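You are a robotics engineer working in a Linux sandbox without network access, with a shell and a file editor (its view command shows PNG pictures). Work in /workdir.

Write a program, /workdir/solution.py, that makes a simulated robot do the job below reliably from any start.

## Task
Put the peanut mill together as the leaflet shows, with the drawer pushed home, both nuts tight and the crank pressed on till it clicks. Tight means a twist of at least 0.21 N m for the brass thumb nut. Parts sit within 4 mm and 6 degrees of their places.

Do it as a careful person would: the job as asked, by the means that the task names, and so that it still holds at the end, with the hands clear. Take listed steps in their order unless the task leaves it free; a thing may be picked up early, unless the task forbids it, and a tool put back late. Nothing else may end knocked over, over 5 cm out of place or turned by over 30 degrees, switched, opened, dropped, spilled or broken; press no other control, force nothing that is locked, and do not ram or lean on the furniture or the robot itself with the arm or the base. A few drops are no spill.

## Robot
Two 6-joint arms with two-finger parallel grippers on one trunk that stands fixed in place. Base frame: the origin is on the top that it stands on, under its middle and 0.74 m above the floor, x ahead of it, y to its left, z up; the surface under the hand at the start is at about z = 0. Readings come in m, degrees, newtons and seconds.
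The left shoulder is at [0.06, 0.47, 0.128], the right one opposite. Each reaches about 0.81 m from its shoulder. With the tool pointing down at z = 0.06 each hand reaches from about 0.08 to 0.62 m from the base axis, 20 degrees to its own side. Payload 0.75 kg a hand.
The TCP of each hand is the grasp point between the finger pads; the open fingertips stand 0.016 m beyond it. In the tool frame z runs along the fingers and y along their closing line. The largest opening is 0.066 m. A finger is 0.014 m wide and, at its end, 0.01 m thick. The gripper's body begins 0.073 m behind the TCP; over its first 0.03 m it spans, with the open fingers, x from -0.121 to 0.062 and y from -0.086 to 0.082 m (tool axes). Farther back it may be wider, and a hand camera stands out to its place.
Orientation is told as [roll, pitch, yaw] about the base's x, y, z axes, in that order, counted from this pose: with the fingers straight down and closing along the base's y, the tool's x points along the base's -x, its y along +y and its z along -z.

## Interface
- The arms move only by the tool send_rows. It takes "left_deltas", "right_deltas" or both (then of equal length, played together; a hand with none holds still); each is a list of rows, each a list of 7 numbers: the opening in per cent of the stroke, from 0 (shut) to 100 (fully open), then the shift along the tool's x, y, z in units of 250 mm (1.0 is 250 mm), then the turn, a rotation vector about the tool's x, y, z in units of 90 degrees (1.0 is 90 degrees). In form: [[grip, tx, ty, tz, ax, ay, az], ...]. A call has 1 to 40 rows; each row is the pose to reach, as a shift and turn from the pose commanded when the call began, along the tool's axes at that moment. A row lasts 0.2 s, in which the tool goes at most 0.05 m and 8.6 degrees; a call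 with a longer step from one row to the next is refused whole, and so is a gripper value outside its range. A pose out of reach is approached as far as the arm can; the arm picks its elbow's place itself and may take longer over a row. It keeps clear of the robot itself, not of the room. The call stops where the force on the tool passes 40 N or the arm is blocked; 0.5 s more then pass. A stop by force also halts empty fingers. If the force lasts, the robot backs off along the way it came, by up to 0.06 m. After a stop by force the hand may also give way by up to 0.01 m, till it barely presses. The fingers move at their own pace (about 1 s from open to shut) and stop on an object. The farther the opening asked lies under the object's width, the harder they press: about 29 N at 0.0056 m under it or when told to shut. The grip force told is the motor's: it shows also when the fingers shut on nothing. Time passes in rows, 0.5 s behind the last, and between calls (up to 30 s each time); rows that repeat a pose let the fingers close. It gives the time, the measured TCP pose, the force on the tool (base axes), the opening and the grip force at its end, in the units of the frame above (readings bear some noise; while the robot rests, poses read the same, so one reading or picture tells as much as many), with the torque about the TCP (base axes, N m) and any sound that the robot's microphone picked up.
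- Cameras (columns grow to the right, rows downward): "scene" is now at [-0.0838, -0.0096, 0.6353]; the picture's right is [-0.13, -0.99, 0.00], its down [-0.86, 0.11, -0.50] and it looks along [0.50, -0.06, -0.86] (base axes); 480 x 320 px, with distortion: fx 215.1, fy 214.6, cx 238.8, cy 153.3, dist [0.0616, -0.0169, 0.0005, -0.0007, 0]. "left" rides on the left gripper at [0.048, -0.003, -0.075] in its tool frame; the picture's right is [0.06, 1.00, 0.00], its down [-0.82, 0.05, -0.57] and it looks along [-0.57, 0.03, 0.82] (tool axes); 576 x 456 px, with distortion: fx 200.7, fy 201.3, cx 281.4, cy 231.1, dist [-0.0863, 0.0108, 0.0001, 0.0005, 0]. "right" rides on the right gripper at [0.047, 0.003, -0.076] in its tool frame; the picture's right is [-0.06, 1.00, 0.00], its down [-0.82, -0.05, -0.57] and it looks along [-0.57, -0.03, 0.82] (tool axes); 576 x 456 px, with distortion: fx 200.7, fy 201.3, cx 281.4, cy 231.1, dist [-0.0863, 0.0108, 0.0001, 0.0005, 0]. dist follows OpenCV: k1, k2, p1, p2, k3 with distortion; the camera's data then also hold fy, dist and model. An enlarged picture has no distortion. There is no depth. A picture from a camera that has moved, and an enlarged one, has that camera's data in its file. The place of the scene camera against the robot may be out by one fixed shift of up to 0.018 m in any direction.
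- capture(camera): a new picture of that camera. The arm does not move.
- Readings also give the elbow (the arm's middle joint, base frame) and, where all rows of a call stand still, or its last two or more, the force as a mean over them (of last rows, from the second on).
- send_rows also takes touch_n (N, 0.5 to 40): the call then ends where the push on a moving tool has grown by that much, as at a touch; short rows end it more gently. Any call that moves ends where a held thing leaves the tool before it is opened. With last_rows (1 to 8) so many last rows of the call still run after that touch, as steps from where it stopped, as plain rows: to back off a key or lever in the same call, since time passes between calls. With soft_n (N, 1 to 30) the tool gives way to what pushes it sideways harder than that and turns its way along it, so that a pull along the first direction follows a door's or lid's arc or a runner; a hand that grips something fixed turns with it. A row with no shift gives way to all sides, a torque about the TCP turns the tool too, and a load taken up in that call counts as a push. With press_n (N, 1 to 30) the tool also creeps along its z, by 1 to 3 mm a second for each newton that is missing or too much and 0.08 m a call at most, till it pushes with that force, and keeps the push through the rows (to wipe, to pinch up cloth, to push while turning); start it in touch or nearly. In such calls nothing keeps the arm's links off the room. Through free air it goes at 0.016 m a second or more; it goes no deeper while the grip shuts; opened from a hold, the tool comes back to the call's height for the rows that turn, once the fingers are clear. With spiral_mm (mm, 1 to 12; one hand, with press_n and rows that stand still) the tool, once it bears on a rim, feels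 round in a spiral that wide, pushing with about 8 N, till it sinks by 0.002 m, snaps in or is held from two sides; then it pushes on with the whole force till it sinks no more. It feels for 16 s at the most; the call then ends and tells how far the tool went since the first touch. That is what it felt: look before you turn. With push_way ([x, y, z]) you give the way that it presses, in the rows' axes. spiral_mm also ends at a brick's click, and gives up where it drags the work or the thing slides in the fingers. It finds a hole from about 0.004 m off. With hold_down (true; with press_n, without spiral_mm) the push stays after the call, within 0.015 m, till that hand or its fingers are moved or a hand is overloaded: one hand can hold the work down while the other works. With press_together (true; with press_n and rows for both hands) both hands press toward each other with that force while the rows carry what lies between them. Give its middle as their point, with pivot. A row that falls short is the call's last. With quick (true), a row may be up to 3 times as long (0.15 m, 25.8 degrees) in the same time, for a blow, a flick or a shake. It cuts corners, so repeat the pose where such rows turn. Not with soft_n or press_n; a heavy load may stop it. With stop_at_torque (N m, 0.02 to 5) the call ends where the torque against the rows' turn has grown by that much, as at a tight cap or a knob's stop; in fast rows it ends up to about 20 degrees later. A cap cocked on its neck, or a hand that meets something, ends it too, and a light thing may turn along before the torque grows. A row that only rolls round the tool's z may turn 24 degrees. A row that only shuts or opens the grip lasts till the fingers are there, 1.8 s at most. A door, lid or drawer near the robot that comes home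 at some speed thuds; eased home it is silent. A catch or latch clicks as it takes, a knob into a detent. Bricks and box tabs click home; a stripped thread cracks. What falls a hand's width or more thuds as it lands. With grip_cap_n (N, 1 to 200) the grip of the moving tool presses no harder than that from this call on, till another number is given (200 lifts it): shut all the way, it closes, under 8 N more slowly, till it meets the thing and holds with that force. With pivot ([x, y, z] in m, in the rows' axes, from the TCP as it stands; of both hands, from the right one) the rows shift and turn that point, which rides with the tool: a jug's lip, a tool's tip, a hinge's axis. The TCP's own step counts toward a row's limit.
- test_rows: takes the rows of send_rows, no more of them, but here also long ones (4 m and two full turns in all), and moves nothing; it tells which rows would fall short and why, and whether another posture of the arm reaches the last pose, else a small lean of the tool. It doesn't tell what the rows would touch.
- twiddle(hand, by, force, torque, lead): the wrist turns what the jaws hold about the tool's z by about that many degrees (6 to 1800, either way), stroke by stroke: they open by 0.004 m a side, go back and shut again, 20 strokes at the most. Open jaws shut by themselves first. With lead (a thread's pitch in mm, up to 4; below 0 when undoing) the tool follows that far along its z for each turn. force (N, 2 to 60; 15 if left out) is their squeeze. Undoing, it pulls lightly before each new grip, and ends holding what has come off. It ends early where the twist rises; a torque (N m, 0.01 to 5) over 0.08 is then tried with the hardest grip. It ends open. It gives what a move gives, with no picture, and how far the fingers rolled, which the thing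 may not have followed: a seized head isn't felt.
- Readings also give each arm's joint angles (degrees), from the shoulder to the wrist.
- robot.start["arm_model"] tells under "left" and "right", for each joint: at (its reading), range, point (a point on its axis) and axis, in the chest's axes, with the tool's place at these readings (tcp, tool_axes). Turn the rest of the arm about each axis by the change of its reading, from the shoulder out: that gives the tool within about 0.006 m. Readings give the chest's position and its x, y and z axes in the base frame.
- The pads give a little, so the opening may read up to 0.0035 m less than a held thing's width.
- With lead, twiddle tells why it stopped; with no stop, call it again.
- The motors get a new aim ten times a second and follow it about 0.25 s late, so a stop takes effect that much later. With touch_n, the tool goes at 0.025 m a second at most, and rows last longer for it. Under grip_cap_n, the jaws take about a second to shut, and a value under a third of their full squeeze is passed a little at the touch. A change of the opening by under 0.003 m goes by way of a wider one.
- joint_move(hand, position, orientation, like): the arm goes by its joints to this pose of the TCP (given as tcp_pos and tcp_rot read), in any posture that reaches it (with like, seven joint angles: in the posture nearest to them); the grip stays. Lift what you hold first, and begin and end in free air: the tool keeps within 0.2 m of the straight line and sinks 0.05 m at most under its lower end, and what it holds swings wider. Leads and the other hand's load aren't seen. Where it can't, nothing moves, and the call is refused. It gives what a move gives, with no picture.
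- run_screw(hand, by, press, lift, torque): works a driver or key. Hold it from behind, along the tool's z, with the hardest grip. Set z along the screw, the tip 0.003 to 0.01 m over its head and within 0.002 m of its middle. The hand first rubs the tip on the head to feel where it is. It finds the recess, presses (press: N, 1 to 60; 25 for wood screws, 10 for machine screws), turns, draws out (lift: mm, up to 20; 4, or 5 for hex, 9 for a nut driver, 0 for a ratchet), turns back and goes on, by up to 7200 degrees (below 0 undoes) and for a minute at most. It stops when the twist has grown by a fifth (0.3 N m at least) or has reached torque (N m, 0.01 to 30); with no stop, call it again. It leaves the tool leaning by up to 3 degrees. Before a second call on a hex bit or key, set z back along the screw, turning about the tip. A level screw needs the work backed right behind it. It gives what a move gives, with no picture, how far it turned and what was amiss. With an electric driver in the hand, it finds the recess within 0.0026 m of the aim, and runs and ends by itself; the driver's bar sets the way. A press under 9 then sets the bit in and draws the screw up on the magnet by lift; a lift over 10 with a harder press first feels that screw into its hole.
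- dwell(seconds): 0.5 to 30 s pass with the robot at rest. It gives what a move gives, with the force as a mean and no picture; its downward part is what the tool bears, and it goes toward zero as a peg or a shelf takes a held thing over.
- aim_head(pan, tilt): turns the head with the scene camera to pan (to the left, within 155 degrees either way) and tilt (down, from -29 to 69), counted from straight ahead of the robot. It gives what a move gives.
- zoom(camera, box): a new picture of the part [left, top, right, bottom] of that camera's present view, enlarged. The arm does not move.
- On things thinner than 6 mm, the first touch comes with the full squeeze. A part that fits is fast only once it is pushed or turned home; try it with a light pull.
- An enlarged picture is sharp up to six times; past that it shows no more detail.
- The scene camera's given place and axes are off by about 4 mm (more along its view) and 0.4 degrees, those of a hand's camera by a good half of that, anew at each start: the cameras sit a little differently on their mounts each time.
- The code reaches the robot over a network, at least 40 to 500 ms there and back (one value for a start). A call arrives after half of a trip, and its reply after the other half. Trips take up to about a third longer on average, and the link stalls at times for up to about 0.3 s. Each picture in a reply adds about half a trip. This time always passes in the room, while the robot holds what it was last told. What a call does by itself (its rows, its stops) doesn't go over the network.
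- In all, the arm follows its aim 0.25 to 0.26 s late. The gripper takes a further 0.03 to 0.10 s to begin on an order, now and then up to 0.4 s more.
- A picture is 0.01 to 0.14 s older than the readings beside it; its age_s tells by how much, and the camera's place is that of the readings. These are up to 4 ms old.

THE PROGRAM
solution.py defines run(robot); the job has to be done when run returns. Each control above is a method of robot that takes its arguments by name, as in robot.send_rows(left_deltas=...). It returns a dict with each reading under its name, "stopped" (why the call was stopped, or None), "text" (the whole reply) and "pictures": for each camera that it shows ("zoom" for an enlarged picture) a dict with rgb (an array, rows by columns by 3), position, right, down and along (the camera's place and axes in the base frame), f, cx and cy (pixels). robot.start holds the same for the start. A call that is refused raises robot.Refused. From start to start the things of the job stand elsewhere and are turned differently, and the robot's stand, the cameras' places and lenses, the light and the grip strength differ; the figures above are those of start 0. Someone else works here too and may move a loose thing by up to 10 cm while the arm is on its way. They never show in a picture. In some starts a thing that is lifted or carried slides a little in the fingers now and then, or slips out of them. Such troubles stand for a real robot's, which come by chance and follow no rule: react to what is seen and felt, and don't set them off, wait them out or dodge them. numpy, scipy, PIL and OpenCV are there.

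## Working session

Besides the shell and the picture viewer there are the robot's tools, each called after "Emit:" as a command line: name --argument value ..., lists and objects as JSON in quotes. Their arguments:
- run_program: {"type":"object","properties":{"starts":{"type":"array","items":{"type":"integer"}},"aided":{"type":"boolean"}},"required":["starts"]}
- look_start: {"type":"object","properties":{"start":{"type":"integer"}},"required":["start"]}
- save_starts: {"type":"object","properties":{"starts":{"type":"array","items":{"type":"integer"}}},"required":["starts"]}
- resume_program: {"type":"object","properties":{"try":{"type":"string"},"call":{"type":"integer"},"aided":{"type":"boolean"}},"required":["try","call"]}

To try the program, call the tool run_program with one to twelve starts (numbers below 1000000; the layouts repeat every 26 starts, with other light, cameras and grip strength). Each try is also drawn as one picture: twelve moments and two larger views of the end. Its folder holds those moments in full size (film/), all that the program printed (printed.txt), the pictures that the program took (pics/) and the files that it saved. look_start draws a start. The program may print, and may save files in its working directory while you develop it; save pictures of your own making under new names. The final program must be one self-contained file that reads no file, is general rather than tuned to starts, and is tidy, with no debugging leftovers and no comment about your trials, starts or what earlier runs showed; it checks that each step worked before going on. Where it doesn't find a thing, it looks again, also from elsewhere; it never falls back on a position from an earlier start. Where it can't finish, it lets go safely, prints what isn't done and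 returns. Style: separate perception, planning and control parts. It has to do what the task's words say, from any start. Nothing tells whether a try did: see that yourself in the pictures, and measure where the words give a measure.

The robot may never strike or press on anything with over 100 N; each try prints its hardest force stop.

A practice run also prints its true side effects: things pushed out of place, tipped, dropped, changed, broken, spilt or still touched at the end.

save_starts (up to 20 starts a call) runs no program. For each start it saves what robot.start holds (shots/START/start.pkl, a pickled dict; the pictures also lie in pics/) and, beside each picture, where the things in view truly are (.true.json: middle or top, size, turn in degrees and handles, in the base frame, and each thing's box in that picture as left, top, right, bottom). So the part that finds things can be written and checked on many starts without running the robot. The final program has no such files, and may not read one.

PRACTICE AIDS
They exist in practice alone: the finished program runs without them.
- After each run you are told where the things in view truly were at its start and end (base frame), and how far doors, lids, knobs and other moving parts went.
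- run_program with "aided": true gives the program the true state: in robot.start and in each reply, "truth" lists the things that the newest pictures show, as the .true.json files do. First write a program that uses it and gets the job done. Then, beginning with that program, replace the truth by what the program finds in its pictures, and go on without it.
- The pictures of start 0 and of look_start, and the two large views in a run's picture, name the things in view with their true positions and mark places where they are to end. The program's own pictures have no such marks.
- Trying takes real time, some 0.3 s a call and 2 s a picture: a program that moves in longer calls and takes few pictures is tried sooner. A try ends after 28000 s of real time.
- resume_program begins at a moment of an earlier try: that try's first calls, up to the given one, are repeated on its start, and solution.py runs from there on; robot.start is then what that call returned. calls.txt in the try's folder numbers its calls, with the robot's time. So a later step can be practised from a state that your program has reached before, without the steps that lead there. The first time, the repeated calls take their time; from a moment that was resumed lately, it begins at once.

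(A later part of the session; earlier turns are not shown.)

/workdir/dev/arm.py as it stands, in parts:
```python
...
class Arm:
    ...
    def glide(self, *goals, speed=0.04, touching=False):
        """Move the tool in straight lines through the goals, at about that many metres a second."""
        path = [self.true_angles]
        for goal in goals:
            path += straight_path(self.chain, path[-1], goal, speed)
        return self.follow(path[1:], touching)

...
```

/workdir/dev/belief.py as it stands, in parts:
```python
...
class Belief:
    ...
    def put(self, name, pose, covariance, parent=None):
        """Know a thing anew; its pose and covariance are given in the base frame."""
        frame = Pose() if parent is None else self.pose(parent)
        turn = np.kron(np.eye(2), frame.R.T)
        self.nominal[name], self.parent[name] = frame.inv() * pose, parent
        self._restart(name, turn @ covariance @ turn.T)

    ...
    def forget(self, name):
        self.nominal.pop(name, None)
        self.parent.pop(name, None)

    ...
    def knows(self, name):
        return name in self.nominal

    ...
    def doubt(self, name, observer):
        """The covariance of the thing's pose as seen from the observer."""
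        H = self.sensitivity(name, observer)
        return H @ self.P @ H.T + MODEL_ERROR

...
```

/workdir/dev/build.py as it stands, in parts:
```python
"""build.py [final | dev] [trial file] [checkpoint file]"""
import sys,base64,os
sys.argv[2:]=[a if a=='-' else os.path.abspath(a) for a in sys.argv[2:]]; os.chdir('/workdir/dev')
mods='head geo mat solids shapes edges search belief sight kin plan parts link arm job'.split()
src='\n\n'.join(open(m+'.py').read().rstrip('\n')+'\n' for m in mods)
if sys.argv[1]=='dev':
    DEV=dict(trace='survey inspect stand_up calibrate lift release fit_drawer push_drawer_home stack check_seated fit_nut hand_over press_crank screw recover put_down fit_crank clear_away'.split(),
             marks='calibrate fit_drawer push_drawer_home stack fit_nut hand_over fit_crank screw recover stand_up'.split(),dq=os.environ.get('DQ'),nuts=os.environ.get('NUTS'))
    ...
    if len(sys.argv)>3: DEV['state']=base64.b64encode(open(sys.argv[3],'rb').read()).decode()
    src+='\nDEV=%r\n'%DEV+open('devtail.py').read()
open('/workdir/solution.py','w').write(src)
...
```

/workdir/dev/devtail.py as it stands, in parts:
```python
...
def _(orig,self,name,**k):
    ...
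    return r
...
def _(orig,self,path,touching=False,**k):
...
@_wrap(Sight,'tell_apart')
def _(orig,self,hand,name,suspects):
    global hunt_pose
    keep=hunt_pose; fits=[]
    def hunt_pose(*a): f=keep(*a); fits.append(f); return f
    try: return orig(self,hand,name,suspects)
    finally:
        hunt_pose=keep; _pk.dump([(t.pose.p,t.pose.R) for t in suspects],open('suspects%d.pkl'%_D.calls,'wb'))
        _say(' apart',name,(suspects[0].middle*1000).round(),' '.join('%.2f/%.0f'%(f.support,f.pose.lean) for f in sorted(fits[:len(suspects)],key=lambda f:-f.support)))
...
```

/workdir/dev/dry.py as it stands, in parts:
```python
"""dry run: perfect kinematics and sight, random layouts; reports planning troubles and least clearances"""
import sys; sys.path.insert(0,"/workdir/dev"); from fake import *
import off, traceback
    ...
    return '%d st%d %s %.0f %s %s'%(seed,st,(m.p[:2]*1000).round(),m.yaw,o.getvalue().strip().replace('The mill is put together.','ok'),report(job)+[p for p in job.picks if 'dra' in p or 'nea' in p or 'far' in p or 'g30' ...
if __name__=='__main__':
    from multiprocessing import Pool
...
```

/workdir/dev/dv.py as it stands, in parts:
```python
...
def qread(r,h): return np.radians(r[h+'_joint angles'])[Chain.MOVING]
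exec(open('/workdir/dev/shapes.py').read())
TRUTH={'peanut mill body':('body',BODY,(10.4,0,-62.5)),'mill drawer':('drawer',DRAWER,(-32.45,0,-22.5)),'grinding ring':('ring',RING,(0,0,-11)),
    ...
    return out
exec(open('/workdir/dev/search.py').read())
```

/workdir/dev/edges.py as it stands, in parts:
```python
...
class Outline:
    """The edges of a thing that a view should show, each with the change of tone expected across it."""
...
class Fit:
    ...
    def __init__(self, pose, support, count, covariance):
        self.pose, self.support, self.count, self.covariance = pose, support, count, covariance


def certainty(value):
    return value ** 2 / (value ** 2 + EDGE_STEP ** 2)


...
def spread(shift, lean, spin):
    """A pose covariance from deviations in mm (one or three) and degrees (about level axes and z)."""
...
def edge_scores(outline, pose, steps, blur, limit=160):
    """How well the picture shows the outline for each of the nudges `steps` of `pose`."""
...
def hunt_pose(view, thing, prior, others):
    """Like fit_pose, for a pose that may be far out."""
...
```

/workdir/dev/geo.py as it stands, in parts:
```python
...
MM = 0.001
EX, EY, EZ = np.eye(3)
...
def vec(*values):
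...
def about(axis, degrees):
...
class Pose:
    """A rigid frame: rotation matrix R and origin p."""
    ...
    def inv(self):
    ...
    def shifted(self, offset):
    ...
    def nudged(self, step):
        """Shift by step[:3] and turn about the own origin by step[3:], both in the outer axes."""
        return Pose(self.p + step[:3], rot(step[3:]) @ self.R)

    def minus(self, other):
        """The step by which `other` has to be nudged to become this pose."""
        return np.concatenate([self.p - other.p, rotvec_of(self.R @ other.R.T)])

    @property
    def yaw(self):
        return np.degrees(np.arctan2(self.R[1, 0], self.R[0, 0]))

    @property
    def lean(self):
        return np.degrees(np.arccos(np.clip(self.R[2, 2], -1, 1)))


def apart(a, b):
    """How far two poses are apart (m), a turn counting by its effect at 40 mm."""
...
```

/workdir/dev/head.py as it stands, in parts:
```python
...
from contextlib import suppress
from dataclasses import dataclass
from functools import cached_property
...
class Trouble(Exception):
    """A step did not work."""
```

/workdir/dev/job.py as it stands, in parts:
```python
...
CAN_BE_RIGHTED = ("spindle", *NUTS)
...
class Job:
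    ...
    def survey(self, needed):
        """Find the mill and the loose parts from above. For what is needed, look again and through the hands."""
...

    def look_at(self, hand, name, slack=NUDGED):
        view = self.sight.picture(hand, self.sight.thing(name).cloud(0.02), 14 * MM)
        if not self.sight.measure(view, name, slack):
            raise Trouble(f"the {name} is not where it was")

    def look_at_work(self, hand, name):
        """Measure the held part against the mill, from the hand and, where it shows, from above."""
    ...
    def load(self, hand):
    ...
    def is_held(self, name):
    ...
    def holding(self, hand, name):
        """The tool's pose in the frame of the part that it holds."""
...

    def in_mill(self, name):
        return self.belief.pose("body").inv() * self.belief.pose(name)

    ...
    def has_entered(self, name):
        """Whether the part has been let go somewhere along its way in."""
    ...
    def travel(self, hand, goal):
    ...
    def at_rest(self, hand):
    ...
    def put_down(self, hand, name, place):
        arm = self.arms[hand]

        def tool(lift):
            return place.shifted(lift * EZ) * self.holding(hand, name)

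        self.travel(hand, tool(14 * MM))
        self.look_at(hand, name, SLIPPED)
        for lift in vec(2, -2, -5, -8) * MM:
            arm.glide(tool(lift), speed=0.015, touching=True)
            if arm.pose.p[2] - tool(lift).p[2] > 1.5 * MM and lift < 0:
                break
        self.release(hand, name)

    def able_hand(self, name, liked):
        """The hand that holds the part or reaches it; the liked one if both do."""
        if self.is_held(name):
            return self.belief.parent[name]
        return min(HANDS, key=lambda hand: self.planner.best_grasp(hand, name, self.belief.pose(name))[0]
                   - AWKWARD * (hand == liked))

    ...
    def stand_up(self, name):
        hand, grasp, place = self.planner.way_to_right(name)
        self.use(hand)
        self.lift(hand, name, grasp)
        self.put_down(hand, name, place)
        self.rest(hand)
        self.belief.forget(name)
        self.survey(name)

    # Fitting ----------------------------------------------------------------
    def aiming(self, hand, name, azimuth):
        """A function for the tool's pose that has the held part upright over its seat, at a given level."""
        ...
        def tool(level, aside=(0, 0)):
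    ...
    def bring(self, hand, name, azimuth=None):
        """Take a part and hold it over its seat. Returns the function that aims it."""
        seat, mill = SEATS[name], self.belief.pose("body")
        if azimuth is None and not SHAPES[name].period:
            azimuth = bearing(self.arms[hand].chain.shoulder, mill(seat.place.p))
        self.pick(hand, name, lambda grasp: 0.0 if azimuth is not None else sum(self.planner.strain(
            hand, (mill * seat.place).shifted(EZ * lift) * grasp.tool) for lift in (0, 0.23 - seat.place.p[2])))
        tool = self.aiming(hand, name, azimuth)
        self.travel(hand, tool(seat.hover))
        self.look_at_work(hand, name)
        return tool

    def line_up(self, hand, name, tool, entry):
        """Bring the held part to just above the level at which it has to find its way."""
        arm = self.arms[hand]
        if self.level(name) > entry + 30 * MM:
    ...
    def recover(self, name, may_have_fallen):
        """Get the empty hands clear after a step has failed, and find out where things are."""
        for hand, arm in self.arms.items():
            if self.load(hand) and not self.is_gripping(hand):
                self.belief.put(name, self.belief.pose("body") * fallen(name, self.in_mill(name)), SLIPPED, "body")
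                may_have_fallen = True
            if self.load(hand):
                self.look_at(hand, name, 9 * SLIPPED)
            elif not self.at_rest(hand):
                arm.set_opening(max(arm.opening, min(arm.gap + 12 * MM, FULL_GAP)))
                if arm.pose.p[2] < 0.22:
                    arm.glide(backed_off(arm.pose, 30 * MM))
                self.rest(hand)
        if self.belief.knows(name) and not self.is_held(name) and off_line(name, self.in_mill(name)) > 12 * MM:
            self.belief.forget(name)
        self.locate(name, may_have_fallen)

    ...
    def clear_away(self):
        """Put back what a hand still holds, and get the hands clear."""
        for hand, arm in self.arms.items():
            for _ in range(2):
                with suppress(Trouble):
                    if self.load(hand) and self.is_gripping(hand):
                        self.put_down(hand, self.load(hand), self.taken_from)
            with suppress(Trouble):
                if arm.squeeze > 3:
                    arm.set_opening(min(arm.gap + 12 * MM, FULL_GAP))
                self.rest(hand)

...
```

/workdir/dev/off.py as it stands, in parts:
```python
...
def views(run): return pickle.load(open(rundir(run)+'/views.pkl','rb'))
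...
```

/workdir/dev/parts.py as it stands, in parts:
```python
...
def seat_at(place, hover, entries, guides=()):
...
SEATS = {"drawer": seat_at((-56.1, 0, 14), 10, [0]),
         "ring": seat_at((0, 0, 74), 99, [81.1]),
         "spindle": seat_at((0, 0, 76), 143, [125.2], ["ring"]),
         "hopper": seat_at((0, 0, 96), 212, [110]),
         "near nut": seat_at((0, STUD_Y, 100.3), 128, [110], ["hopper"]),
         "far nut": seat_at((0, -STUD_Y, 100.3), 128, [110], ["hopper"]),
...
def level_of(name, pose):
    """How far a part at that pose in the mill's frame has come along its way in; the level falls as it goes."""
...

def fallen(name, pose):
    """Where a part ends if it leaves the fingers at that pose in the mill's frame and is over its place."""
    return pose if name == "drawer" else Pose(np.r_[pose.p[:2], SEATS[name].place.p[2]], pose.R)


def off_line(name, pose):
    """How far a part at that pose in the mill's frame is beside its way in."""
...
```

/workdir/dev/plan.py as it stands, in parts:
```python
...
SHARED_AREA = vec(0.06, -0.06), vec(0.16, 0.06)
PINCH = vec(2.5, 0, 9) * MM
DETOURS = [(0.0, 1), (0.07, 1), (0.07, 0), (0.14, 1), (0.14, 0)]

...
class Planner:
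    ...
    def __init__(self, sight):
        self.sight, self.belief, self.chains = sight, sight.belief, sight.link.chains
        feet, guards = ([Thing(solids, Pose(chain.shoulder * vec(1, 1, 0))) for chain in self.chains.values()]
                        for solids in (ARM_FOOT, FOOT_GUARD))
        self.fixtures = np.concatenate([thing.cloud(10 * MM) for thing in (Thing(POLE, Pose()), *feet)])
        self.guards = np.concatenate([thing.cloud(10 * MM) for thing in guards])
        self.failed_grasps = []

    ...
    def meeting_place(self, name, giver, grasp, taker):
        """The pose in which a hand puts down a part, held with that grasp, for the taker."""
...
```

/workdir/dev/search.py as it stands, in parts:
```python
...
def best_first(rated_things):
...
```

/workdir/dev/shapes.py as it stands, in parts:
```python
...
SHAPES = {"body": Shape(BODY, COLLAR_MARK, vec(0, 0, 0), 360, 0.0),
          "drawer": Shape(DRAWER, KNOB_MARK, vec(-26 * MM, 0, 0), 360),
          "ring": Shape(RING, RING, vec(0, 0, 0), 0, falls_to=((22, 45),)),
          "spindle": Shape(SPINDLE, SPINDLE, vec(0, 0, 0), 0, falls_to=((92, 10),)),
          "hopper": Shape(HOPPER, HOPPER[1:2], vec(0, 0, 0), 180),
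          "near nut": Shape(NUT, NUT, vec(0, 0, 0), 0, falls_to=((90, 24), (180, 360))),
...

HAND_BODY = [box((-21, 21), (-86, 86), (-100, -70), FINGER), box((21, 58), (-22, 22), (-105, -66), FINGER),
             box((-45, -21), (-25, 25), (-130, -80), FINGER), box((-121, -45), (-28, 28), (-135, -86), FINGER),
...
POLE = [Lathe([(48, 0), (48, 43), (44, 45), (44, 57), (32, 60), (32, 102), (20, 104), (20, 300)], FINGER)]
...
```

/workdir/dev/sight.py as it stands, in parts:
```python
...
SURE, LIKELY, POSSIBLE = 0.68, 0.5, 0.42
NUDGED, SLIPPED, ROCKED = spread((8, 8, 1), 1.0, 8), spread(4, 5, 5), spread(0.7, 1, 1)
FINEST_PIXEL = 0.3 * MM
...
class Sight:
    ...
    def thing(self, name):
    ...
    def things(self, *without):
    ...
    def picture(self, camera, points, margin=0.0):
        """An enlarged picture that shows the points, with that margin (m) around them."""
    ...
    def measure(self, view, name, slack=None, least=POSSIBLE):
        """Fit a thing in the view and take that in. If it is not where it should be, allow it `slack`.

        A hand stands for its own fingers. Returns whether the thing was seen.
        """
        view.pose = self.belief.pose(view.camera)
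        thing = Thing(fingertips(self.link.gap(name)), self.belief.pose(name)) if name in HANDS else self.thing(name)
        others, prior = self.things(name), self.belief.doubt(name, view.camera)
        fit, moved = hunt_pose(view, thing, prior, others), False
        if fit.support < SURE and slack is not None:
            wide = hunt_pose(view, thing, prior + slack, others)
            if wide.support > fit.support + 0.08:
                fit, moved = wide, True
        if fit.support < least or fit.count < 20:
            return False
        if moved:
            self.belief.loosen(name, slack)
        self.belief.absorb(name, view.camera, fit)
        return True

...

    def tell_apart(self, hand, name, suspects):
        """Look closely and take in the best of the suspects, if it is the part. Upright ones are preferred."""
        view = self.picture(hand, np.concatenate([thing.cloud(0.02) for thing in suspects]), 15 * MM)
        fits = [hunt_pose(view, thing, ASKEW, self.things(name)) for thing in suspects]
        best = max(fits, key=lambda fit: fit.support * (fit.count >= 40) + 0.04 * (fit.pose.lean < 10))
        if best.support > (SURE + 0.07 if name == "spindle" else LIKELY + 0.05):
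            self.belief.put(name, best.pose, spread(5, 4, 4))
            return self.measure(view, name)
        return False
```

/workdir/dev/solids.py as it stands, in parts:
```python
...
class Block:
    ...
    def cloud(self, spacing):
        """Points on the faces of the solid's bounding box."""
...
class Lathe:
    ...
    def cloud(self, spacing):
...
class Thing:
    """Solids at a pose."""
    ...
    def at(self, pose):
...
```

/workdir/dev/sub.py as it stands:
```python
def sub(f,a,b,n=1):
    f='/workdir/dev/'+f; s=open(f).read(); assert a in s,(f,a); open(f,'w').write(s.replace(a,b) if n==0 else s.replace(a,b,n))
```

View /tmp/m.png

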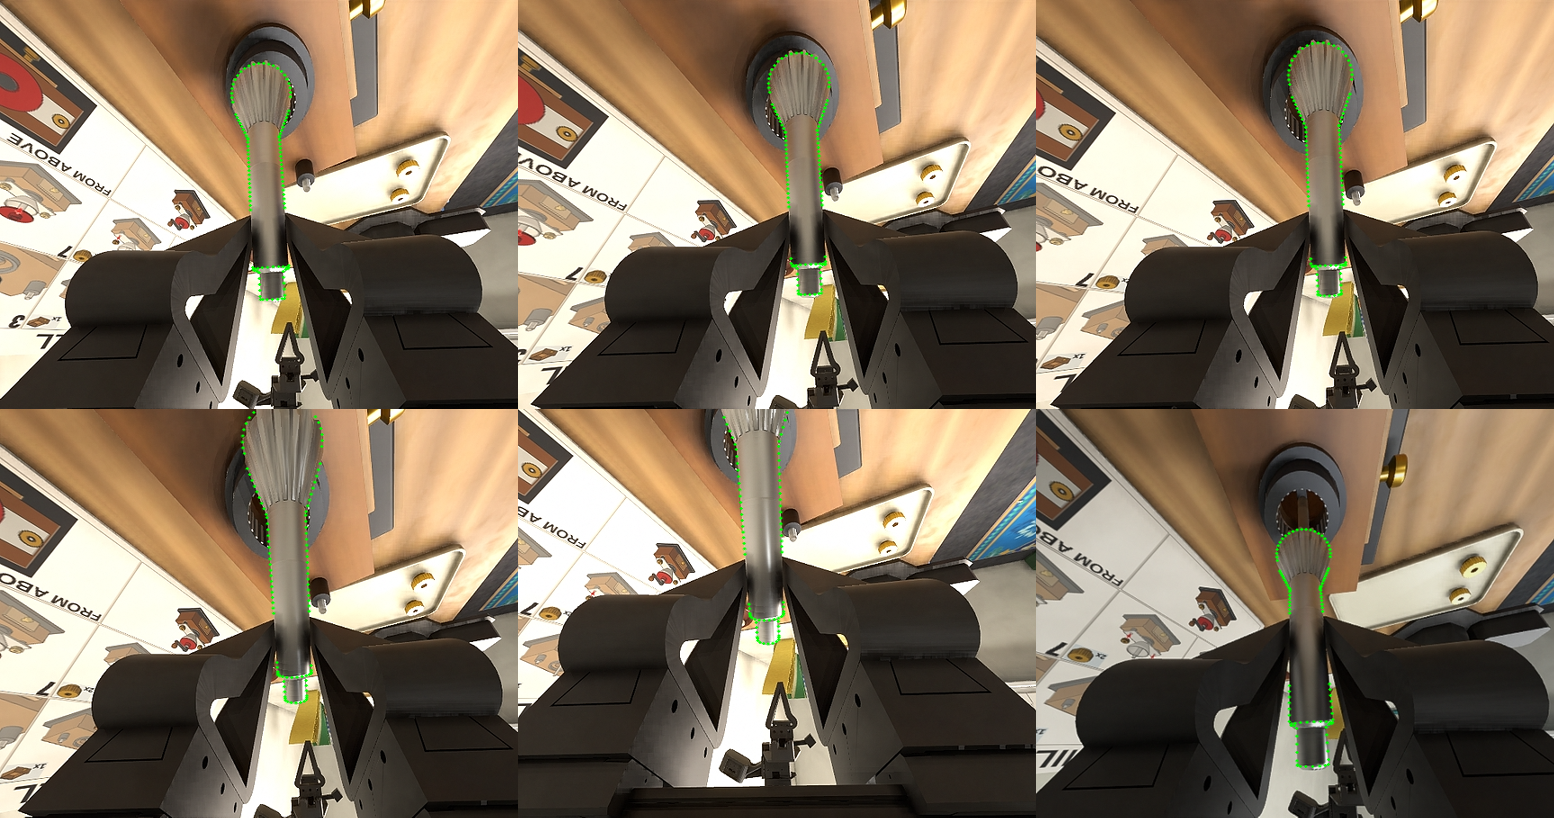

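```bash
cd /workdir; ./lg 037_start31 134 260 170 | grep -av "body OK\|checkpoint\|scene cover\|scene crank\|scene hopper\|nut OK" | head -70
```

```text
[134 428s] see right ring OK 0.55/116 0.54/118 moved [0 0.1 0.1] [0.1 -0.1 0] in mill [0.5 -0.1 74.6] [0.2 -0.6 64.7]
[134 428s] see right spindle OK 0.49/83 0.59/87 moved [1.5 -0.6 -0.4] [-1.1 -1.9 0.1] in mill [0.8 0.7 77.7] [0.4 -2.2 -71.6]
[134 428s] --- release ['right', 'spindle', 'body']
[135 432s] grip r 34 gap 34.4 force 0.1
[136 435s] move r 55.0 to [205 34 189] err [-2.9 -0.6 3.2] [0.4 0 0.1] F [1 6 1] gap 34.4
[136 435s] --- check_seated ['right', 'spindle']
[137 435s] see right spindle OK 0.39/117 0.52/37 moved [-3.1 -5.1 -5] [21 -9.1 0.1] in mill [-3.8 -4.5 71] [24.4 1.4 -70.6]
[138 445s] move r 411.1 to [300 -360 258] err [-0.1 1.4 8] [1.4 -1.5 0.2] F [0 0 -3] gap 34.4
[139 446s] move r 26.0 to [300 -360 240] err [1.3 0.3 -2.7] [-0.1 0.2 0.1] F [0 0 1] gap 34.4
[140 446s] see scene spindle OK 0.32/110 0.58/44 moved [-4.1 2.3 -2.8] [-8.1 -13.2 -3.1] in mill [-7.5 -1.6 68.2] [22.8 -15.4 -70.3]
[140 446s] !!! trouble in check_seated : the spindle does not sit in its place
[140 446s] !!! trouble in stack : the spindle does not sit in its place
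[141 446s] truth {'name': 'grinding spindle', 'centre': [0.081, 0.136, 0.012], 'yaw': 129.0, 'tilt': 94, 'foot_top_z': [-0.015, 0.039]}
[141 446s] --- survey ['spindle']
[143 446s] see scene spindle OK 0.67/35 moved [0 0.1 -0] [-0.3 -0.1 0.5] in mill [-7.5 -1.6 68.2] [22.6 -15.5 -69.8]
[143 446s] --- lift ['right', 'spindle']
[144 462s] move r 393.4 to [191 16 201] err [-1.4 1 -4.4] [-1 -0.3 0.3] F [-3 -7 -2] gap 50.2
[145 463s] move r 13.7 to [191 16 183] err [1.1 -1.8 -3.9] [-0.7 0.2 -0.4] F [3 10 2] gap 50.2
[146 463s] see right spindle FAIL 0.28/109 0.28/109 moved [0 0 -0] [0 0 -0] in mill [-7.5 -1.6 68.2] [22.6 -15.5 -69.8]
[146 463s] !!! trouble in lift : the spindle is not where it was
[146 463s] !!! trouble in stack : the spindle is not where it was
[147 463s] truth {'name': 'grinding spindle', 'centre': [0.081, 0.136, 0.012], 'yaw': 129.0, 'tilt': 94, 'foot_top_z': [-0.015, 0.039]}
[148 467s] grip r 62 gap 62.4 force 0.1
[149 469s] move r 30.0 to [196 7 208] err [0.7 -0.3 1.1] [0.3 -0.2 0.1] F [0 1 -3] gap 62.4
[150 476s] move r 384.6 to [300 -360 258] err [-4.2 0.9 1.6] [1 -0.2 -0.1] F [2 2 1] gap 62.4
[151 478s] move r 20.1 to [300 -360 240] err [2 -0.1 -0.6] [0.2 -0.5 0.4] F [0 1 2] gap 62.4
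[151 478s] --- survey ['spindle']
[153 478s] see scene spindle OK 0.65/35 moved [0 0 -0] [-0.1 0 0.1] in mill [-7.5 -1.5 68.1] [22.6 -15.6 -69.7]
[153 478s] --- lift ['right', 'spindle']
[154 491s] move r 394.3 to [191 16 201] err [2 0 -5.7] [-1 -0.5 -0.2] F [-2 -7 -2] gap 50.0
[155 492s] move r 12.5 to [191 16 183] err [-0.1 -0.4 -2.5] [-0.4 0 -0] F [2 8 2] gap 50.0
[156 492s] see right spindle FAIL 0.28/115 0.27/109 moved [0 0 -0] [0 0 -0] in mill [-7.5 -1.5 68.1] [22.6 -15.6 -69.7]
[156 492s] !!! trouble in lift : the spindle is not where it was
[156 492s] !!! trouble in stack : the spindle is not where it was
[157 492s] truth {'name': 'grinding spindle', 'centre': [0.081, 0.136, 0.012], 'yaw': 129.0, 'tilt': 94, 'foot_top_z': [-0.015, 0.039]}
[158 496s] grip r 62 gap 62.0 force 0.0
[159 498s] move r 30.0 to [195 9 209] err [1 1.4 1.9] [0.4 0 -0.1] F [0 0 -3] gap 62.0
[160 506s] move r 387.3 to [300 -360 258] err [-3 0.4 3.8] [1.2 -0.4 0.3] F [4 2 2] gap 62.0
[161 507s] move r 22.0 to [300 -360 240] err [0.7 1.9 -2.1] [-0.2 0.2 -0.3] F [0 0 2] gap 62.0
[161 507s] --- survey ['spindle']
[163 507s] see scene spindle OK 0.68/35 moved [0 0 -0] [0 0 0] in mill [-7.5 -1.5 68.1] [22.6 -15.6 -69.6]
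[163 507s] --- lift ['right', 'spindle']
[164 520s] move r 391.9 to [191 16 201] err [2.4 0.9 -4.9] [-1 -0.5 0] F [-2 -8 -3] gap 50.1
[165 521s] move r 13.4 to [191 16 183] err [-0.2 -0.2 -3.6] [-0.4 -0.1 0.1] F [3 8 2] gap 50.1
[166 521s] see right spindle FAIL 0.26/115 0.28/115 moved [0 0 -0] [0 0 -0] in mill [-7.5 -1.5 68.1] [22.6 -15.6 -69.6]
[166 521s] !!! trouble in lift : the spindle is not where it was
[166 521s] !!! trouble in stack : the spindle is not where it was
[167 521s] truth {'name': 'grinding spindle', 'centre': [0.081, 0.136, 0.012], 'yaw': 129.0, 'tilt': 94, 'foot_top_z': [-0.015, 0.039]}
[168 525s] grip r 62 gap 62.5 force 0.0
[169 527s] move r 30.0 to [195 9 208] err [-1.1 -0.2 -0] [0.2 0 0.1] F [0 0 -3] gap 62.5
[170 535s] move r 387.3 to [300 -360 258] err [-2.5 1.5 3.3] [1.3 -0.6 0.1] F [4 2 2] gap 62.5
[171 536s] move r 21.5 to [300 -360 240] err [0.7 0.7 0.2] [-0.1 -0.2 -0.1] F [1 -1 3] gap 62.5
[171 536s] --- survey ['spindle']
[173 536s] see scene spindle OK 0.65/35 moved [0 0 -0] [0 0 0] in mill [-7.5 -1.5 68.1] [22.6 -15.6 -69.6]
[173 536s] --- lift ['right', 'spindle']
[174 548s] move r 393.3 to [191 16 200] err [0.2 -1.2 -6.7] [-1.3 -0.4 0.2] F [-2 -7 -3] gap 50.2
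[175 550s] move r 11.4 to [191 16 182] err [0.3 0.5 -2] [-0.1 0.2 -0.1] F [2 9 1] gap 50.2
[176 550s] see right spindle FAIL 0.25/114 0.26/114 moved [0 0 -0] [0 0 0] in mill [-7.5 -1.5 68.1] [22.6 -15.6 -69.6]
[176 550s] !!! trouble in lift : the spindle is not where it was
[176 550s] !!! trouble in stack : the spindle is not where it was
[177 550s] truth {'name': 'grinding spindle', 'centre': [0.081, 0.136, 0.012], 'yaw': 129.0, 'tilt': 94, 'foot_top_z': [-0.015, 0.039]}
[178 554s] grip r 62 gap 62.1 force 0.0
[179 556s] move r 30.0 to [196 10 210] err [2.1 1.2 2.5] [0.3 -0.2 0.1] F [0 0 -3] gap 62.1
[180 563s] move r 387.4 to [300 -360 258] err [-2.8 0.7 -0.5] [1 -0.6 0.1] F [3 2 2] gap 62.1
[181 564s] move r 17.7 to [300 -360 240] err [-0.6 -0.8 1.1] [-0.1 0.1 -0.5] F [0 0 3] gap 62.1
[181 564s] --- survey ['spindle']
[183 564s] see scene spindle OK 0.65/35 moved [0 0 -0] [0 0 0] in mill [-7.5 -1.5 68] [22.6 -15.6 -69.6]
[183 564s] --- lift ['right', 'spindle']
[184 577s] move r 394.6 to [191 16 200] err [1.6 0.4 -6.9] [-1.2 -0.3 0.2] F [-3 -7 -3] gap 50.4
[185 579s] move r 11.2 to [191 16 182] err [-0.9 1 1.1] [-0.1 0.1 0.4] F [3 10 2] gap 50.4
```

```bash
cd /workdir; cat > /tmp/a4.py <<'E'
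import sys; sys.path.insert(0,"/workdir/dev"); from off import *
def hunt_slipped(view, thing, tool, others):
    ticks = np.arange(-3, 4) * 2 * MM
    steps = np.pad([a * tool.R[:, 0] + b * tool.R[:, 2] for a in ticks for b in ticks], ((0, 0), (0, 3)))
    pinch, rough = tool * Pose(PINCH), []
    for swing in range(-42, 43, 7):
        for drop in vec(-10, 0, 10, 20, 30) * MM:
            pose = pinch * Pose(R=about(EY, swing)) * pinch.inv() * thing.pose.shifted(-drop * thing.pose.R[:, 2])
            outline = Outline(view, thing.at(pose), others)
            if len(outline) >= 20:
                scores = edge_scores(outline, pose, steps, 2.0)
                rough.append((scores.max(), thing.at(pose.nudged(steps[scores.argmax()]))))
    return [hunt_pose(view,x,spread(3,3,3),others) for _,x in best_first(rough)[:6]]
def one(a):
    run,call,cam=a
    job,view=load(run,call); b=job.belief; hand=cam.split()[0]; name=job.load(hand)
    job.sight.measure(view,'body',NUDGED); view.pose=b.pose(cam)
    th=job.sight.thing(name); others=job.sight.things(name)
    f=hunt_pose(view,th,b.doubt(name,cam),others)
    if f.support>0.72 and call%5: return None
    if f.support<SURE:
        w=hunt_pose(view,th,b.doubt(name,cam)+SLIPPED,others)
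        if w.support>f.support+.08: f=w
    fits=[g for g in hunt_slipped(view,th,b.pose(hand),others) if apart(g.pose,f.pose)>5*MM]
    return '%s %d %s %.2f/%d | '%(run,call,name,f.support,f.count)+' '.join('%.2f/%d(%.0f)'%(g.support,g.count,apart(g.pose,f.pose)*1000) for g in sorted(fits,key=lambda g:-g.support)[:3])
if __name__=='__main__':
    jobs=[]
    for s in (27,28,29,30,32,33,34,35,36,37):
        run='037_start%d'%s
        for call,cam,st in views(run):
            st=pickle.loads(st); h=cam.split()[0]
            if any(p==h and n in SEATS for n,p in st['parent'].items()): jobs.append((run,call,cam))
    print(len(jobs))
    from multiprocessing import Pool
    with Pool(2) as p:
        out=[s for s in p.imap(one,jobs) if s]
    print('\n'.join(sorted(out,key=lambda s:s.split()[2])))
E
OMP_NUM_THREADS=1 OPENBLAS_NUM_THREADS=1 timeout 570 python3 /tmp/a4.py
```

```text
349
```

```bash
cd /workdir; grep -ah 'out of reach\|refused' runs/0*/log.txt | cut -c1-330 | sed 's/^\[[0-9]* [0-9]*s\] *//' | sort | uniq -c | sort -rn | head -20; ./lg 037_start38 0 999 220 | grep -a -B6 -A12 -m1 'out of reach' | grep -av checkpoint; cat /tmp/tr2.py
```

```text
      4 send_rows {} right hand out of reach, approached as far as the arm can: row 1 (row 1: the arm would meet the robot's body; short by 0.017 m and 2.0 degrees) 
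      2 send_rows {} left hand out of reach, approached as far as the arm can: row 2 (row 2: the arm would meet the robot's body; short by 0.007 m and 1.0 degrees) 
      2 Trouble('a pose is out of reach')
      1 send_rows {} right hand out of reach, approached as far as the arm can: row 7 (row 7: the arm would meet the robot's body; short by 0.003 m and 0.0 degrees) 
      1 send_rows {} right hand out of reach, approached as far as the arm can: row 1 (row 1: the arm would meet the robot's body; short by 0.021 m and 2.0 degrees) 
      1 send_rows {} right hand out of reach, approached as far as the arm can: row 1 (row 1: the arm would meet the robot's body; short by 0.013 m and 2.0 degrees) 
      1 send_rows {} right hand out of reach, approached as far as the arm can: row 1 (row 1: the arm would meet the robot's body; short by 0.012 m and 2.0 degrees) 
      1 send_rows {} left hand out of reach, approached as far as the arm can: row 5 (row 5: the arm would meet the robot's body; short by 0.006 m and 0.0 degrees) / stops so far: 1, the hardest at 50 N 
      1 send_rows {} left hand out of reach, approached as far as the arm can: row 3 (row 3: the arm would meet the robot's body; short by 0.003 m and 0.0 degrees) 
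      1 send_rows {} left hand out of reach, approached as far as the arm can: row 2 (row 2: the arm would meet the robot's body; short by 0.006 m and 0.0 degrees) / stops so far: 1, the hardest at 50 N 
      1 send_rows {} left hand out of reach, approached as far as the arm can: row 2 (row 2: the arm would meet the robot's body; short by 0.005 m and 0.0 degrees) / stops so far: 1, the hardest at 50 N 
      1 send_rows {} left hand out of reach, approached as far as the arm can: row 2 (row 2: the arm would meet the robot's body; short by 0.004 m and 1.0 degrees) 
      1 send_rows {} left hand out of reach, approached as far as the arm can: row 2 (row 2: the arm would meet the robot's body; short by 0.004 m and 0.0 degrees) 
      1 send_rows {} left hand out of reach, approached as far as the arm can: row 2 (row 2: the arm would meet the robot's body; short by 0.003 m and 0.0 degrees) 
      1 <run_path>.Trouble: the robot refused a call: row 1 steps farther than a row can; nothing moved
      1 !!! trouble in fit_drawer : a pose is out of reach
      1     raise Trouble(f"the robot refused a call: {refusal}") from refusal
[180 642s] --- lift ['right', 'far nut']
[181 651s] move r 442.6 to [90 0 90] err [-0.1 -1.2 -4.1] [-1.1 -1.2 0.2] F [0 -7 -0] gap 43.8
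[182 653s] move r 13.9 to [90 0 72] err [-0.2 0.4 0.6] [0.1 0 -0.1] F [-1 0 2] gap 43.8
[183 653s] see right far nut OK 0.66/87 0.66/87 moved [-0.1 1 -0] [-0.1 -0.1 0] in mill [-124.6 -81.3 2.4] [-0.2 0 54.2]
[184 657s] move r 18.4 to [90 1 53] err [0.5 0.4 -0.3] [0.1 0.1 -0] F [0 0 2] gap 43.8
[185 657s] see right far nut OK 0.66/85 0.67/85 moved [0.1 0.2 0.1] [0 -0.1 -0] in mill [-124.6 -81.3 2.4] [-0.3 -0.1 54.2]
[186 662s] send_rows {} right hand out of reach, approached as far as the arm can: row 7 (row 7: the arm would meet the robot's body; short by 0.003 m and 0.0 degrees) 
[186 662s] move r T 26.4 to [90 1 26] err [0.3 -0.2 2.4] [0 0.3 0] F [0 1 1] gap 43.8
[186 662s] !!! trouble in lift : the right arm fell short
[186 662s] !!! trouble in hand_over : the right arm fell short
[186 662s] !!! trouble in fit_nut : the right arm fell short
[187 662s] truth {'name': 'brass thumb nut', 'centre': [0.094, 0.0, 0.009], 'yaw': -34.0, 'tilt': 0, 'foot_top_z': [0.0, 0.018]}
[187 662s] truth {'name': 'brass thumb nut', 'centre': [0.243, 0.141, 0.11], 'yaw': -162.0, 'tilt': 0, 'foot_top_z': [0.101, 0.119]}
[188 664s] grip r 56 gap 55.4 force 0.1
[189 665s] send_rows {} right hand out of reach, approached as far as the arm can: row 1 (row 1: the arm would meet the robot's body; short by 0.013 m and 2.0 degrees) 
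[189 665s] move r 30.0 to [90 0 57] err [0 -0.2 -30.1] [-0.1 0.1 0] F [0 1 2] gap 55.4
[189 665s] !!! trouble in recover : the right arm fell short
def trial(robot):
    import re
    job=Job(robot); hand='right'; arm=job.arms[hand]; out=[]
    origin=arm.chain.forward(arm.aim).inv(); _say('az',*['%4d'%a for a in range(-180,180,15)])
    for y,gap,z in ((0,.044,15),(0,.036,15),(0,.066,15),(-.03,.044,15),(0,.044,30)):
        line=[]
        for az in range(-180,180,15):
            poses=[pinching((d,y*1000,z),tool_axes(az),PINCH*EZ) for d in 130-np.arange(36)*2]
            pre=arm.chain.natural(poses[0]) is not None and path_through(arm.chain,arm.angles,[arm.chain.forward(arm.angles),poses[0].shifted(vec(.03,0,.05))])
            if not pre: line.append('   -'); continue
            pre=[arm.chain.forward(pre[int(k)]) for k in np.linspace(0,len(pre)-1,5)[1:]]
            rows=[np.r_[100*gap/FULL_GAP,(origin*p).p/.25,rotvec_of((origin*p).R)/(np.pi/2)].tolist() for p in pre+poses]
            t=robot.test_rows(right_deltas=rows)['text']; m=re.search(r'\(row (\d+): ([^;]*);',t)
            k=int(m.group(1))-5 if m else 36
            line.append('%4d'%(130-2*(k-1)) if not m or 'body' in m.group(2) else '   j')
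            if m and k>0 and 'body' in m.group(2): out.append(((poses[k-1].p,poses[k-1].R),(poses[k].p,poses[k].R),gap,True))
        _say(y,gap,z); _say('  ',*line)
    _pk.dump(out,open('probe.pkl','wb'))
```

```bash
cd /workdir/dev; python3 - <<'E'
from sub import sub
sub('edges.py','''        self.pose, self.support, self.count, self.covariance = pose, support, count, covariance
''','''        self.pose, self.support, self.count, self.covariance = pose, support, count, covariance

    def beats(self, other, margin):
        """Whether this fit is clearly the better one, and not just because it hides most of the thing."""
        return self.support > other.support + margin and self.count > 0.6 * other.count
''')
open('search.py','a').write('''

def hunt_in_fingers(view, thing, pinch, others):
    """The best fit of a held thing that may have slid far, and swung about the closing line (y of `pinch`)."""
    ticks, rough = np.arange(-3, 4) * 2 * MM, []
    steps = np.pad([a * pinch.R[:, 0] + b * pinch.R[:, 2] for a in ticks for b in ticks], ((0, 0), (0, 3)))
    for swing in range(-42, 43, 7):
        for drop in vec(-10, 0, 10, 20, 30) * MM:
            pose = pinch * Pose(R=about(EY, swing)) * pinch.inv() * thing.pose * Pose(-drop * EZ)
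            outline = Outline(view, thing.at(pose), others)
            if len(outline) >= 40:
                scores = edge_scores(outline, pose, steps, 2.0)
                rough.append((scores.max(), thing.at(pose.nudged(steps[scores.argmax()]))))
    return max((hunt_pose(view, guess, spread(3, 4, 4), others) for _, guess in best_first(rough)[:6]),
               key=lambda fit: fit.support, default=None)
''')
sub('sight.py','spread((8, 8, 1), 1.0, 8)','spread((8, 8, 0.5), 0.1, 8)')
sub('sight.py','''            if wide.support > fit.support + 0.08:
                fit, moved = wide, True
''','''            if wide.beats(fit, 0.08):
                fit, moved = wide, True
            holder = self.belief.parent[name]
            if fit.support < SURE and view.camera == f"{holder} camera":
                far = hunt_in_fingers(view, thing, self.belief.pose(holder), others)
                if far and far.support > SURE and far.beats(fit, 0.15):
                    self.belief.put(name, far.pose, spread(2, 3, 3), holder)
                    return self.measure(view, name)
''')
sub('plan.py','''        self.fixtures = np.concatenate([thing.cloud(10 * MM) for thing in (Thing(POLE, Pose()), *feet)])
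        self.guards = np.concatenate([thing.cloud(10 * MM) for thing in guards])
''','''        self.fixtures, self.guards = (np.concatenate([thing.cloud(10 * MM) for thing in (Thing(POLE, Pose()), *things)])
                                      for things in (feet, guards))
''')
sub('parts.py','"spindle": seat_at((0, 0, 76), 143,','"spindle": seat_at((0, 0, 76), 158,')
E
cat > /tmp/a4.py <<'E'
import sys; sys.path.insert(0,"/workdir/dev"); from off import *
def one(a):
    run,call,cam=a
    job,view=load(run,call); b=job.belief; hand=cam.split()[0]; name=job.load(hand)
    job.sight.measure(view,'body',NUDGED); view.pose=b.pose(cam)
    th=job.sight.thing(name); others=job.sight.things(name)
    f=hunt_pose(view,th,b.doubt(name,cam),others)
    if f.support>0.74: return None
    if f.support<SURE:
        w=hunt_pose(view,th,b.doubt(name,cam)+SLIPPED,others)
        if w.beats(f,.08): f=w
    t=time.time(); g=hunt_in_fingers(view,th,b.pose(hand),others)
    return '%s %d %s %.2f/%d | '%(run,call,name,f.support,f.count)+'%.2f/%d(%.0f) %.0fs'%(g.support,g.count,apart(g.pose,f.pose)*1000,time.time()-t)
if __name__=='__main__':
    jobs=[]
    for s in (27,28,29,30,32,33,34,35,36,37):
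        run='037_start%d'%s
        for call,cam,st in views(run):
            st=pickle.loads(st); h=cam.split()[0]
            if any(p==h and n in SEATS for n,p in st['parent'].items()): jobs.append((run,call,cam))
    for j in jobs:
        s=one(j)
        if s: print(s,flush=True)
    print('end')
E
(OMP_NUM_THREADS=1 OPENBLAS_NUM_THREADS=1 python3 /tmp/a4.py > /tmp/a4.out 2>&1 &) ; cd /workdir; OMP_NUM_THREADS=1 OPENBLAS_NUM_THREADS=1 python3 dev/dry.py 0 13 | cut -c1-260
```

```text
Still running in the background as job /tmp/bash_jobs.1000/6ad6faf1fe64 (pid 3052).
```

```bash
cd /workdir/dev; python3 - <<'E'
from sub import sub
sub('plan.py','PINCH = vec(2.5, 0, 9) * MM\n','')
sub('shapes.py','HAND_BODY = [box','PINCH = vec(2.5, 0, 9) * MM\nHAND_BODY = [box')
sub('sight.py','hunt_in_fingers(view, thing, self.belief.pose(holder), others)','hunt_in_fingers(view, thing, self.belief.pose(holder) * Pose(PINCH), others)')
sub('head.py','from dataclasses import dataclass','from dataclasses import dataclass, replace')
sub('sight.py','''    def tell_apart(self, hand, name, suspects):
        """Look closely and take in the best of the suspects, if it is the part. Upright ones are preferred."""
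        view = self.picture(hand, np''','''    def tell_apart(self, camera, name, suspects, parent=None):
        """Look closely and take in the best of the suspects, if it is the part. Upright ones are preferred."""
        view = self.picture(camera, np''')
sub('sight.py','self.belief.put(name, best.pose, spread(5, 4, 4))','self.belief.put(name, best.pose, spread(5, 4, 4), parent)')
sub('parts.py','''def fallen(name, pose):
    """Where a part ends if it leaves the fingers at that pose in the mill's frame and is over its place."""
    return pose if name == "drawer" else Pose(np.r_[pose.p[:2], SEATS[name].place.p[2]], pose.R)
''','''def way_in(name):
    """Poses in the mill's frame at which a part may rest that has been let go over its place."""
    seat, outward = SEATS[name], -EX if name == "drawer" else EZ
    length = seat.entries[0] - level_of(name, seat.place)
    return [seat.place.shifted(outward * step) for step in np.linspace(0, length, int(length / (12 * MM)) + 2)]
''')
sub('job.py','''    def look_at(self, hand, name, slack=NUDGED):
        view = self.sight.picture(hand, self.sight.thing(name).cloud(0.02), 14 * MM)
        if not self.sight.measure(view, name, slack):
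            raise Trouble(f"the {name} is not where it was")
''','''    def inspect_mill(self, name):
        """Look whether a part has come to rest on its way into the mill."""
        mill = self.belief.pose("body")
        self.sight.tell_apart("scene", name, [Thing(SHAPES[name].solids, mill * pose) for pose in way_in(name)], "body")

    def sees(self, hand, name, slack):
        view = self.sight.picture(hand, self.sight.thing(name).cloud(0.02), 14 * MM)
        return self.sight.measure(view, name, slack)

    def look_at(self, hand, name, slack=NUDGED):
        if not self.sees(hand, name, slack):
            self.belief.forget(name)
            raise Trouble(f"the {name} is not where it was")
''')
sub('job.py','''    def in_mill(self, name):''','''    def has_swung(self, hand, name):
        """Whether a held part has turned so far in the fingers that it has to be taken anew."""
        return np.linalg.norm(self.holding(hand, name).minus(self.grasp.tool)[3:]) > np.radians(12)

    def in_mill(self, name):''')
sub('job.py','''        self.travel(hand, tool(14 * MM))
        self.look_at(hand, name, SLIPPED)
        for lift''','''        self.travel(hand, tool(30 * MM))
        self.sees(hand, name, SLIPPED)
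        arm.glide(tool(12 * MM))
        for lift''')
sub('job.py','''    def able_hand(self, name, liked):''','''    def put_back(self, hand):
        """Put the held part down where it came from or, if it topples easily, on the bare table."""
        name, place = self.load(hand), self.taken_from
        if name in CAN_BE_RIGHTED:
            place = self.planner.meeting_place(name, hand, replace(self.grasp, tool=self.holding(hand, name)), hand)
        self.put_down(hand, name, place)

    def able_hand(self, name, liked):''')
sub('job.py','''        self.look_at_work(hand, name)
        return tool

    def line_up''','''        self.look_at_work(hand, name)
        if self.has_swung(hand, name):
            raise Trouble(f"the {name} has swung in the fingers")
        return tool

    def line_up''')
sub('job.py','''                self.belief.put(name, self.belief.pose("body") * fallen(name, self.in_mill(name)), SLIPPED, "body")
                may_have_fallen = True
            if self.load(hand):
                self.look_at(hand, name, 9 * SLIPPED)
            elif not self.at_rest(hand):
''','''                self.belief.put(name, self.belief.pose(name), SLIPPED, "body")
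                may_have_fallen = True
            if self.load(hand) and (not self.sees(hand, name, 9 * SLIPPED) or self.has_swung(hand, name)):
                self.put_back(hand)
                may_have_fallen = True
            if not self.load(hand) and not self.at_rest(hand):
''')
sub('job.py','''        if self.belief.knows(name) and not self.is_held(name) and off_line(name, self.in_mill(name)) > 12 * MM:
''','''        if self.belief.knows(name) and not self.is_held(name) and not self.has_entered(name):
''')
sub('job.py','''        self.survey(name)
        if not self.belief.knows(name) or (may''','''        self.survey(name)
        if not self.belief.knows(name):
            self.inspect_mill(name)
        if not self.belief.knows(name) or (may''')
sub('job.py','self.put_down(hand, self.load(hand), self.taken_from)','self.put_back(hand)')
sub('devtail.py','def _(orig,self,hand,name,suspects):','def _(orig,self,hand,name,suspects,*parent):')
sub('devtail.py','try: return orig(self,hand,name,suspects)','try: return orig(self,hand,name,suspects,*parent)')
sub('build.py','recover put_down','recover put_down put_back inspect_mill')
E
cat /tmp/a4.out; cat /tmp/bash_jobs.1000/6ad6faf1fe64/stdout
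```

```text
037_start27 27 drawer 0.71/264 | 0.72/270(1) 23s
037_start27 69 ring 0.68/148 | 0.68/149(0) 16s
037_start27 71 ring 0.59/148 | 0.61/148(1) 16s
037_start27 74 ring 0.63/152 | 0.63/156(0) 18s
037_start27 77 ring 0.69/139 | 0.70/139(0) 13s
037_start27 127 hopper 0.71/232 | 0.86/233(1) 19s
037_start27 181 far nut 0.80/56 | 0.73/56(4) 10s
037_start27 200 far nut 0.76/57 | 0.62/60(2) 12s
037_start27 202 far nut 0.69/57 | 0.64/59(3) 11s
037_start27 204 far nut 0.70/57 | 0.71/60(4) 11s
037_start27 271 crank 0.64/90 | 0.79/92(2) 15s
037_start27 274 crank 0.77/99 | 0.74/98(1) 15s
037_start28 31 drawer 0.71/218 | 0.74/216(1) 20s
037_start28 65 ring 0.74/146 | 0.75/146(0) 11s
037_start28 67 ring 0.62/146 | 0.64/148(1) 15s
037_start28 70 ring 0.67/145 | 0.69/154(6) 16s
037_start28 73 ring 0.73/120 | 0.73/120(0) 15s
037_start28 150 near nut 0.74/55 | 0.72/55(4) 11s
037_start28 152 near nut 0.70/54 | 0.78/57(3) 11s
037_start28 186 far nut 0.67/61 | 0.70/61(0) 11s
037_start28 203 far nut 0.75/55 | 0.70/55(1) 12s
037_start28 205 far nut 0.68/55 | 0.56/56(4) 11s
037_start29 18 drawer 0.71/283 | 0.75/282(1) 24s
037_start29 30 drawer 0.69/223 | 0.74/220(1) 19s
037_start29 66 ring 0.74/116 | 0.94/23(41) 9s
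037_start29 121 hopper 0.88/213 | 0.90/211(0) 12s
```

```bash
cd /workdir/dev; python3 - <<'E'
from sub import sub
sub('search.py','key=lambda fit: fit.support, default=None)','key=lambda fit: fit.merit, default=None)')
sub('sight.py','key=lambda fit: fit.support * (fit.count >= 40) + 0.04','key=lambda fit: fit.merit + 0.04')
sub('sight.py','if best.support > (SURE + 0.07','if best.merit > (SURE + 0.07')
sub('sight.py','if far and far.support > SURE and','if far and far.merit > SURE and')
sub('edges.py','''    def beats(self''','''    @property
    def merit(self):
        return self.support * (self.count >= 40)

    def beats(self''')
E
sleep 240; cat /tmp/bash_jobs.1000/6ad6faf1fe64/stdout; tail -n +27 /tmp/a4.out
```

```text
0 st0 [233.  69.] 0 ok ['drawer body 24 fing -3 pole 17', 'ring body 20 fing 2 pole 100', 'ldra c0.2 g30 y+38 l12', 'rspi c0.0 g12', 'lnea c0.0 g30 l0', 'lfar c0.0 g30 l0', 'rfar c1.1 g8 l0']
1 st1 [246.  62.] 13 ok ['drawer body 13 fing -3 pole 12', 'ring body 18 fing 1 pole 100', 'ldra c0.0 g25 y+38 l0', 'rspi c0.2 g12', 'lnea c0.0 g30 l0', 'lfar c0.1 g13 l0', 'rfar c0.1 g13 l0']
2 st2 [254.  35.] -9 ok ['drawer body 13 fing -3 pole 9', 'ring body 25 fing 2 pole 100', 'ldra c0.3 g30 y-38 l0', 'rspi c0.0 g11', 'lnea c0.0 g27 l0', 'lfar c0.6 g11 l12', 'rfar c1.1 g8 l0']
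3 st3 [236.  29.] -5 ok ['drawer body 13 fing -3 pole 9', 'ring body 25 fing 2 pole 100', 'ldra c0.3 g30 y-38 l0', 'rspi c0.0 g11', 'lnea c0.0 g30 l0', 'lfar c0.2 g17 l0', 'rfar c1.8 g6 l0']
4 st4 [233.  72.] -3 ok ['drawer body 22 fing -3 pole 18', 'ring body 20 fing 2 pole 100', 'ldra c0.2 g20 y+38 l12', 'rspi c0.0 g20', 'lnea c0.0 g30 l0', 'lfar c0.3 g10 l0', 'rfar c0.8 g8 l0']
5 st5 [217.  45.] 8 ok ['drawer body 6 fing -3 pole 12', 'ring body 24 fing 2 pole 100', 'ldra c0.5 g30 y-38 l12', 'rspi c0.0 g12', 'lnea c0.0 g30 l0', 'lfar c0.1 g13 l0', 'rfar c2.1 g6 l0']
6 st6 [244.  58.] -9 ok ['drawer body 25 fing -3 pole 25', 'ring body 18 fing 2 pole 100', 'ldra c0.2 g30 y+38 l12', 'rspi c0.0 g14', 'lnea c0.0 g30 l0', 'lfar c0.1 g19 l0', 'rfar c0.6 g8 l0']
7 st7 [248.  35.] -10 ok ['drawer body 28 fing -3 pole 22', 'ring body 24 fing 2 pole 100', 'ldra c0.2 g30 y+38 l12', 'rspi c0.0 g11', 'lnea c0.0 g30 l0', 'lfar c0.1 g29 l0', 'rfar c0.7 g13 l0']
8 st8 [251.  63.] -6 ok ['drawer body 13 fing -3 pole 8', 'ring body 25 fing 2 pole 100', 'ldra c0.3 g30 y-38 l0', 'rspi c0.0 g24', 'lnea c0.0 g30 l0', 'lfar c0.2 g12 l0', 'rfar c0.5 g8 l0']
9 st9 [244.  49.] -13 ok ['drawer body 20 fing -3 pole 23', 'ring body 24 fing 2 pole 100', 'ldra c0.2 g10 y+38 l12', 'rspi c0.0 g11', 'lnea c0.0 g30 l0', 'lfar c0.2 g11 l0', 'rfar c1.1 g8 l0']
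10 st10 [243.  55.] -15 ok ['drawer body 17 fing -3 pole 29', 'ring body 17 fing 1 pole 100', 'ldra c0.5 g30 y-38 l12', 'rspi c0.0 g10', 'lnea c0.0 g30 l0', 'lfar c0.1 g21 l0', 'rfar c0.6 g8 l0']
11 st11 [237.  34.] 1 ok ['drawer body 17 fing -3 pole 13', 'ring body 26 fing 2 pole 100', 'ldra c0.2 g30 y+38 l12', 'rspi c0.0 g11', 'lnea c0.0 g13 l0', 'lfar c0.7 g9 l12', 'rfar c2.9 g15 l0']
12 st12 [229.  60.] -10 ok ['drawer body 13 fing -3 pole 15', 'ring body 17 fing 2 pole 100', 'far nut body 8 fing 0 pole 100', 'ldra c0.3 g30 y-38 l0', 'rspi c0.0 g16', 'lnea c0.0 g30 l0', 'lfar c0.6 g13 l12', 'rfar c7.2 g1 l0']
037_start29 199 far nut 0.73/55 | 0.62/55(4) 6s
037_start29 201 far nut 0.73/55 | 0.65/55(4) 6s
037_start30 18 drawer 0.74/294 | 0.76/294(0) 13s
037_start30 67 ring 0.72/146 | 0.73/146(0) 12s
037_start30 83 spindle 0.70/97 | 0.90/99(4) 9s
037_start30 85 spindle 0.90/98 | 0.91/99(1) 9s
037_start30 134 near nut 0.71/54 | 0.71/54(5) 6s
037_start30 136 near nut 0.71/54 | 0.67/54(5) 6s
037_start30 171 far nut 0.65/63 | 0.68/65(4) 6s
037_start30 188 far nut 0.74/52 | 0.74/53(3) 5s
037_start30 190 far nut 0.72/54 | 0.62/58(6) 4s
037_start30 198 far nut 0.86/52 | 0.65/55(5) 7s
037_start30 245 cover 0.90/175 | 0.91/178(0) 10s
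037_start30 251 cover 0.91/175 | 0.91/177(0) 10s
037_start32 20 drawer 0.72/295 | 0.73/294(0) 13s
037_start32 27 drawer 0.72/296 | 0.75/296(0) 13s
037_start32 31 drawer 0.71/274 | 0.72/277(0) 14s
```

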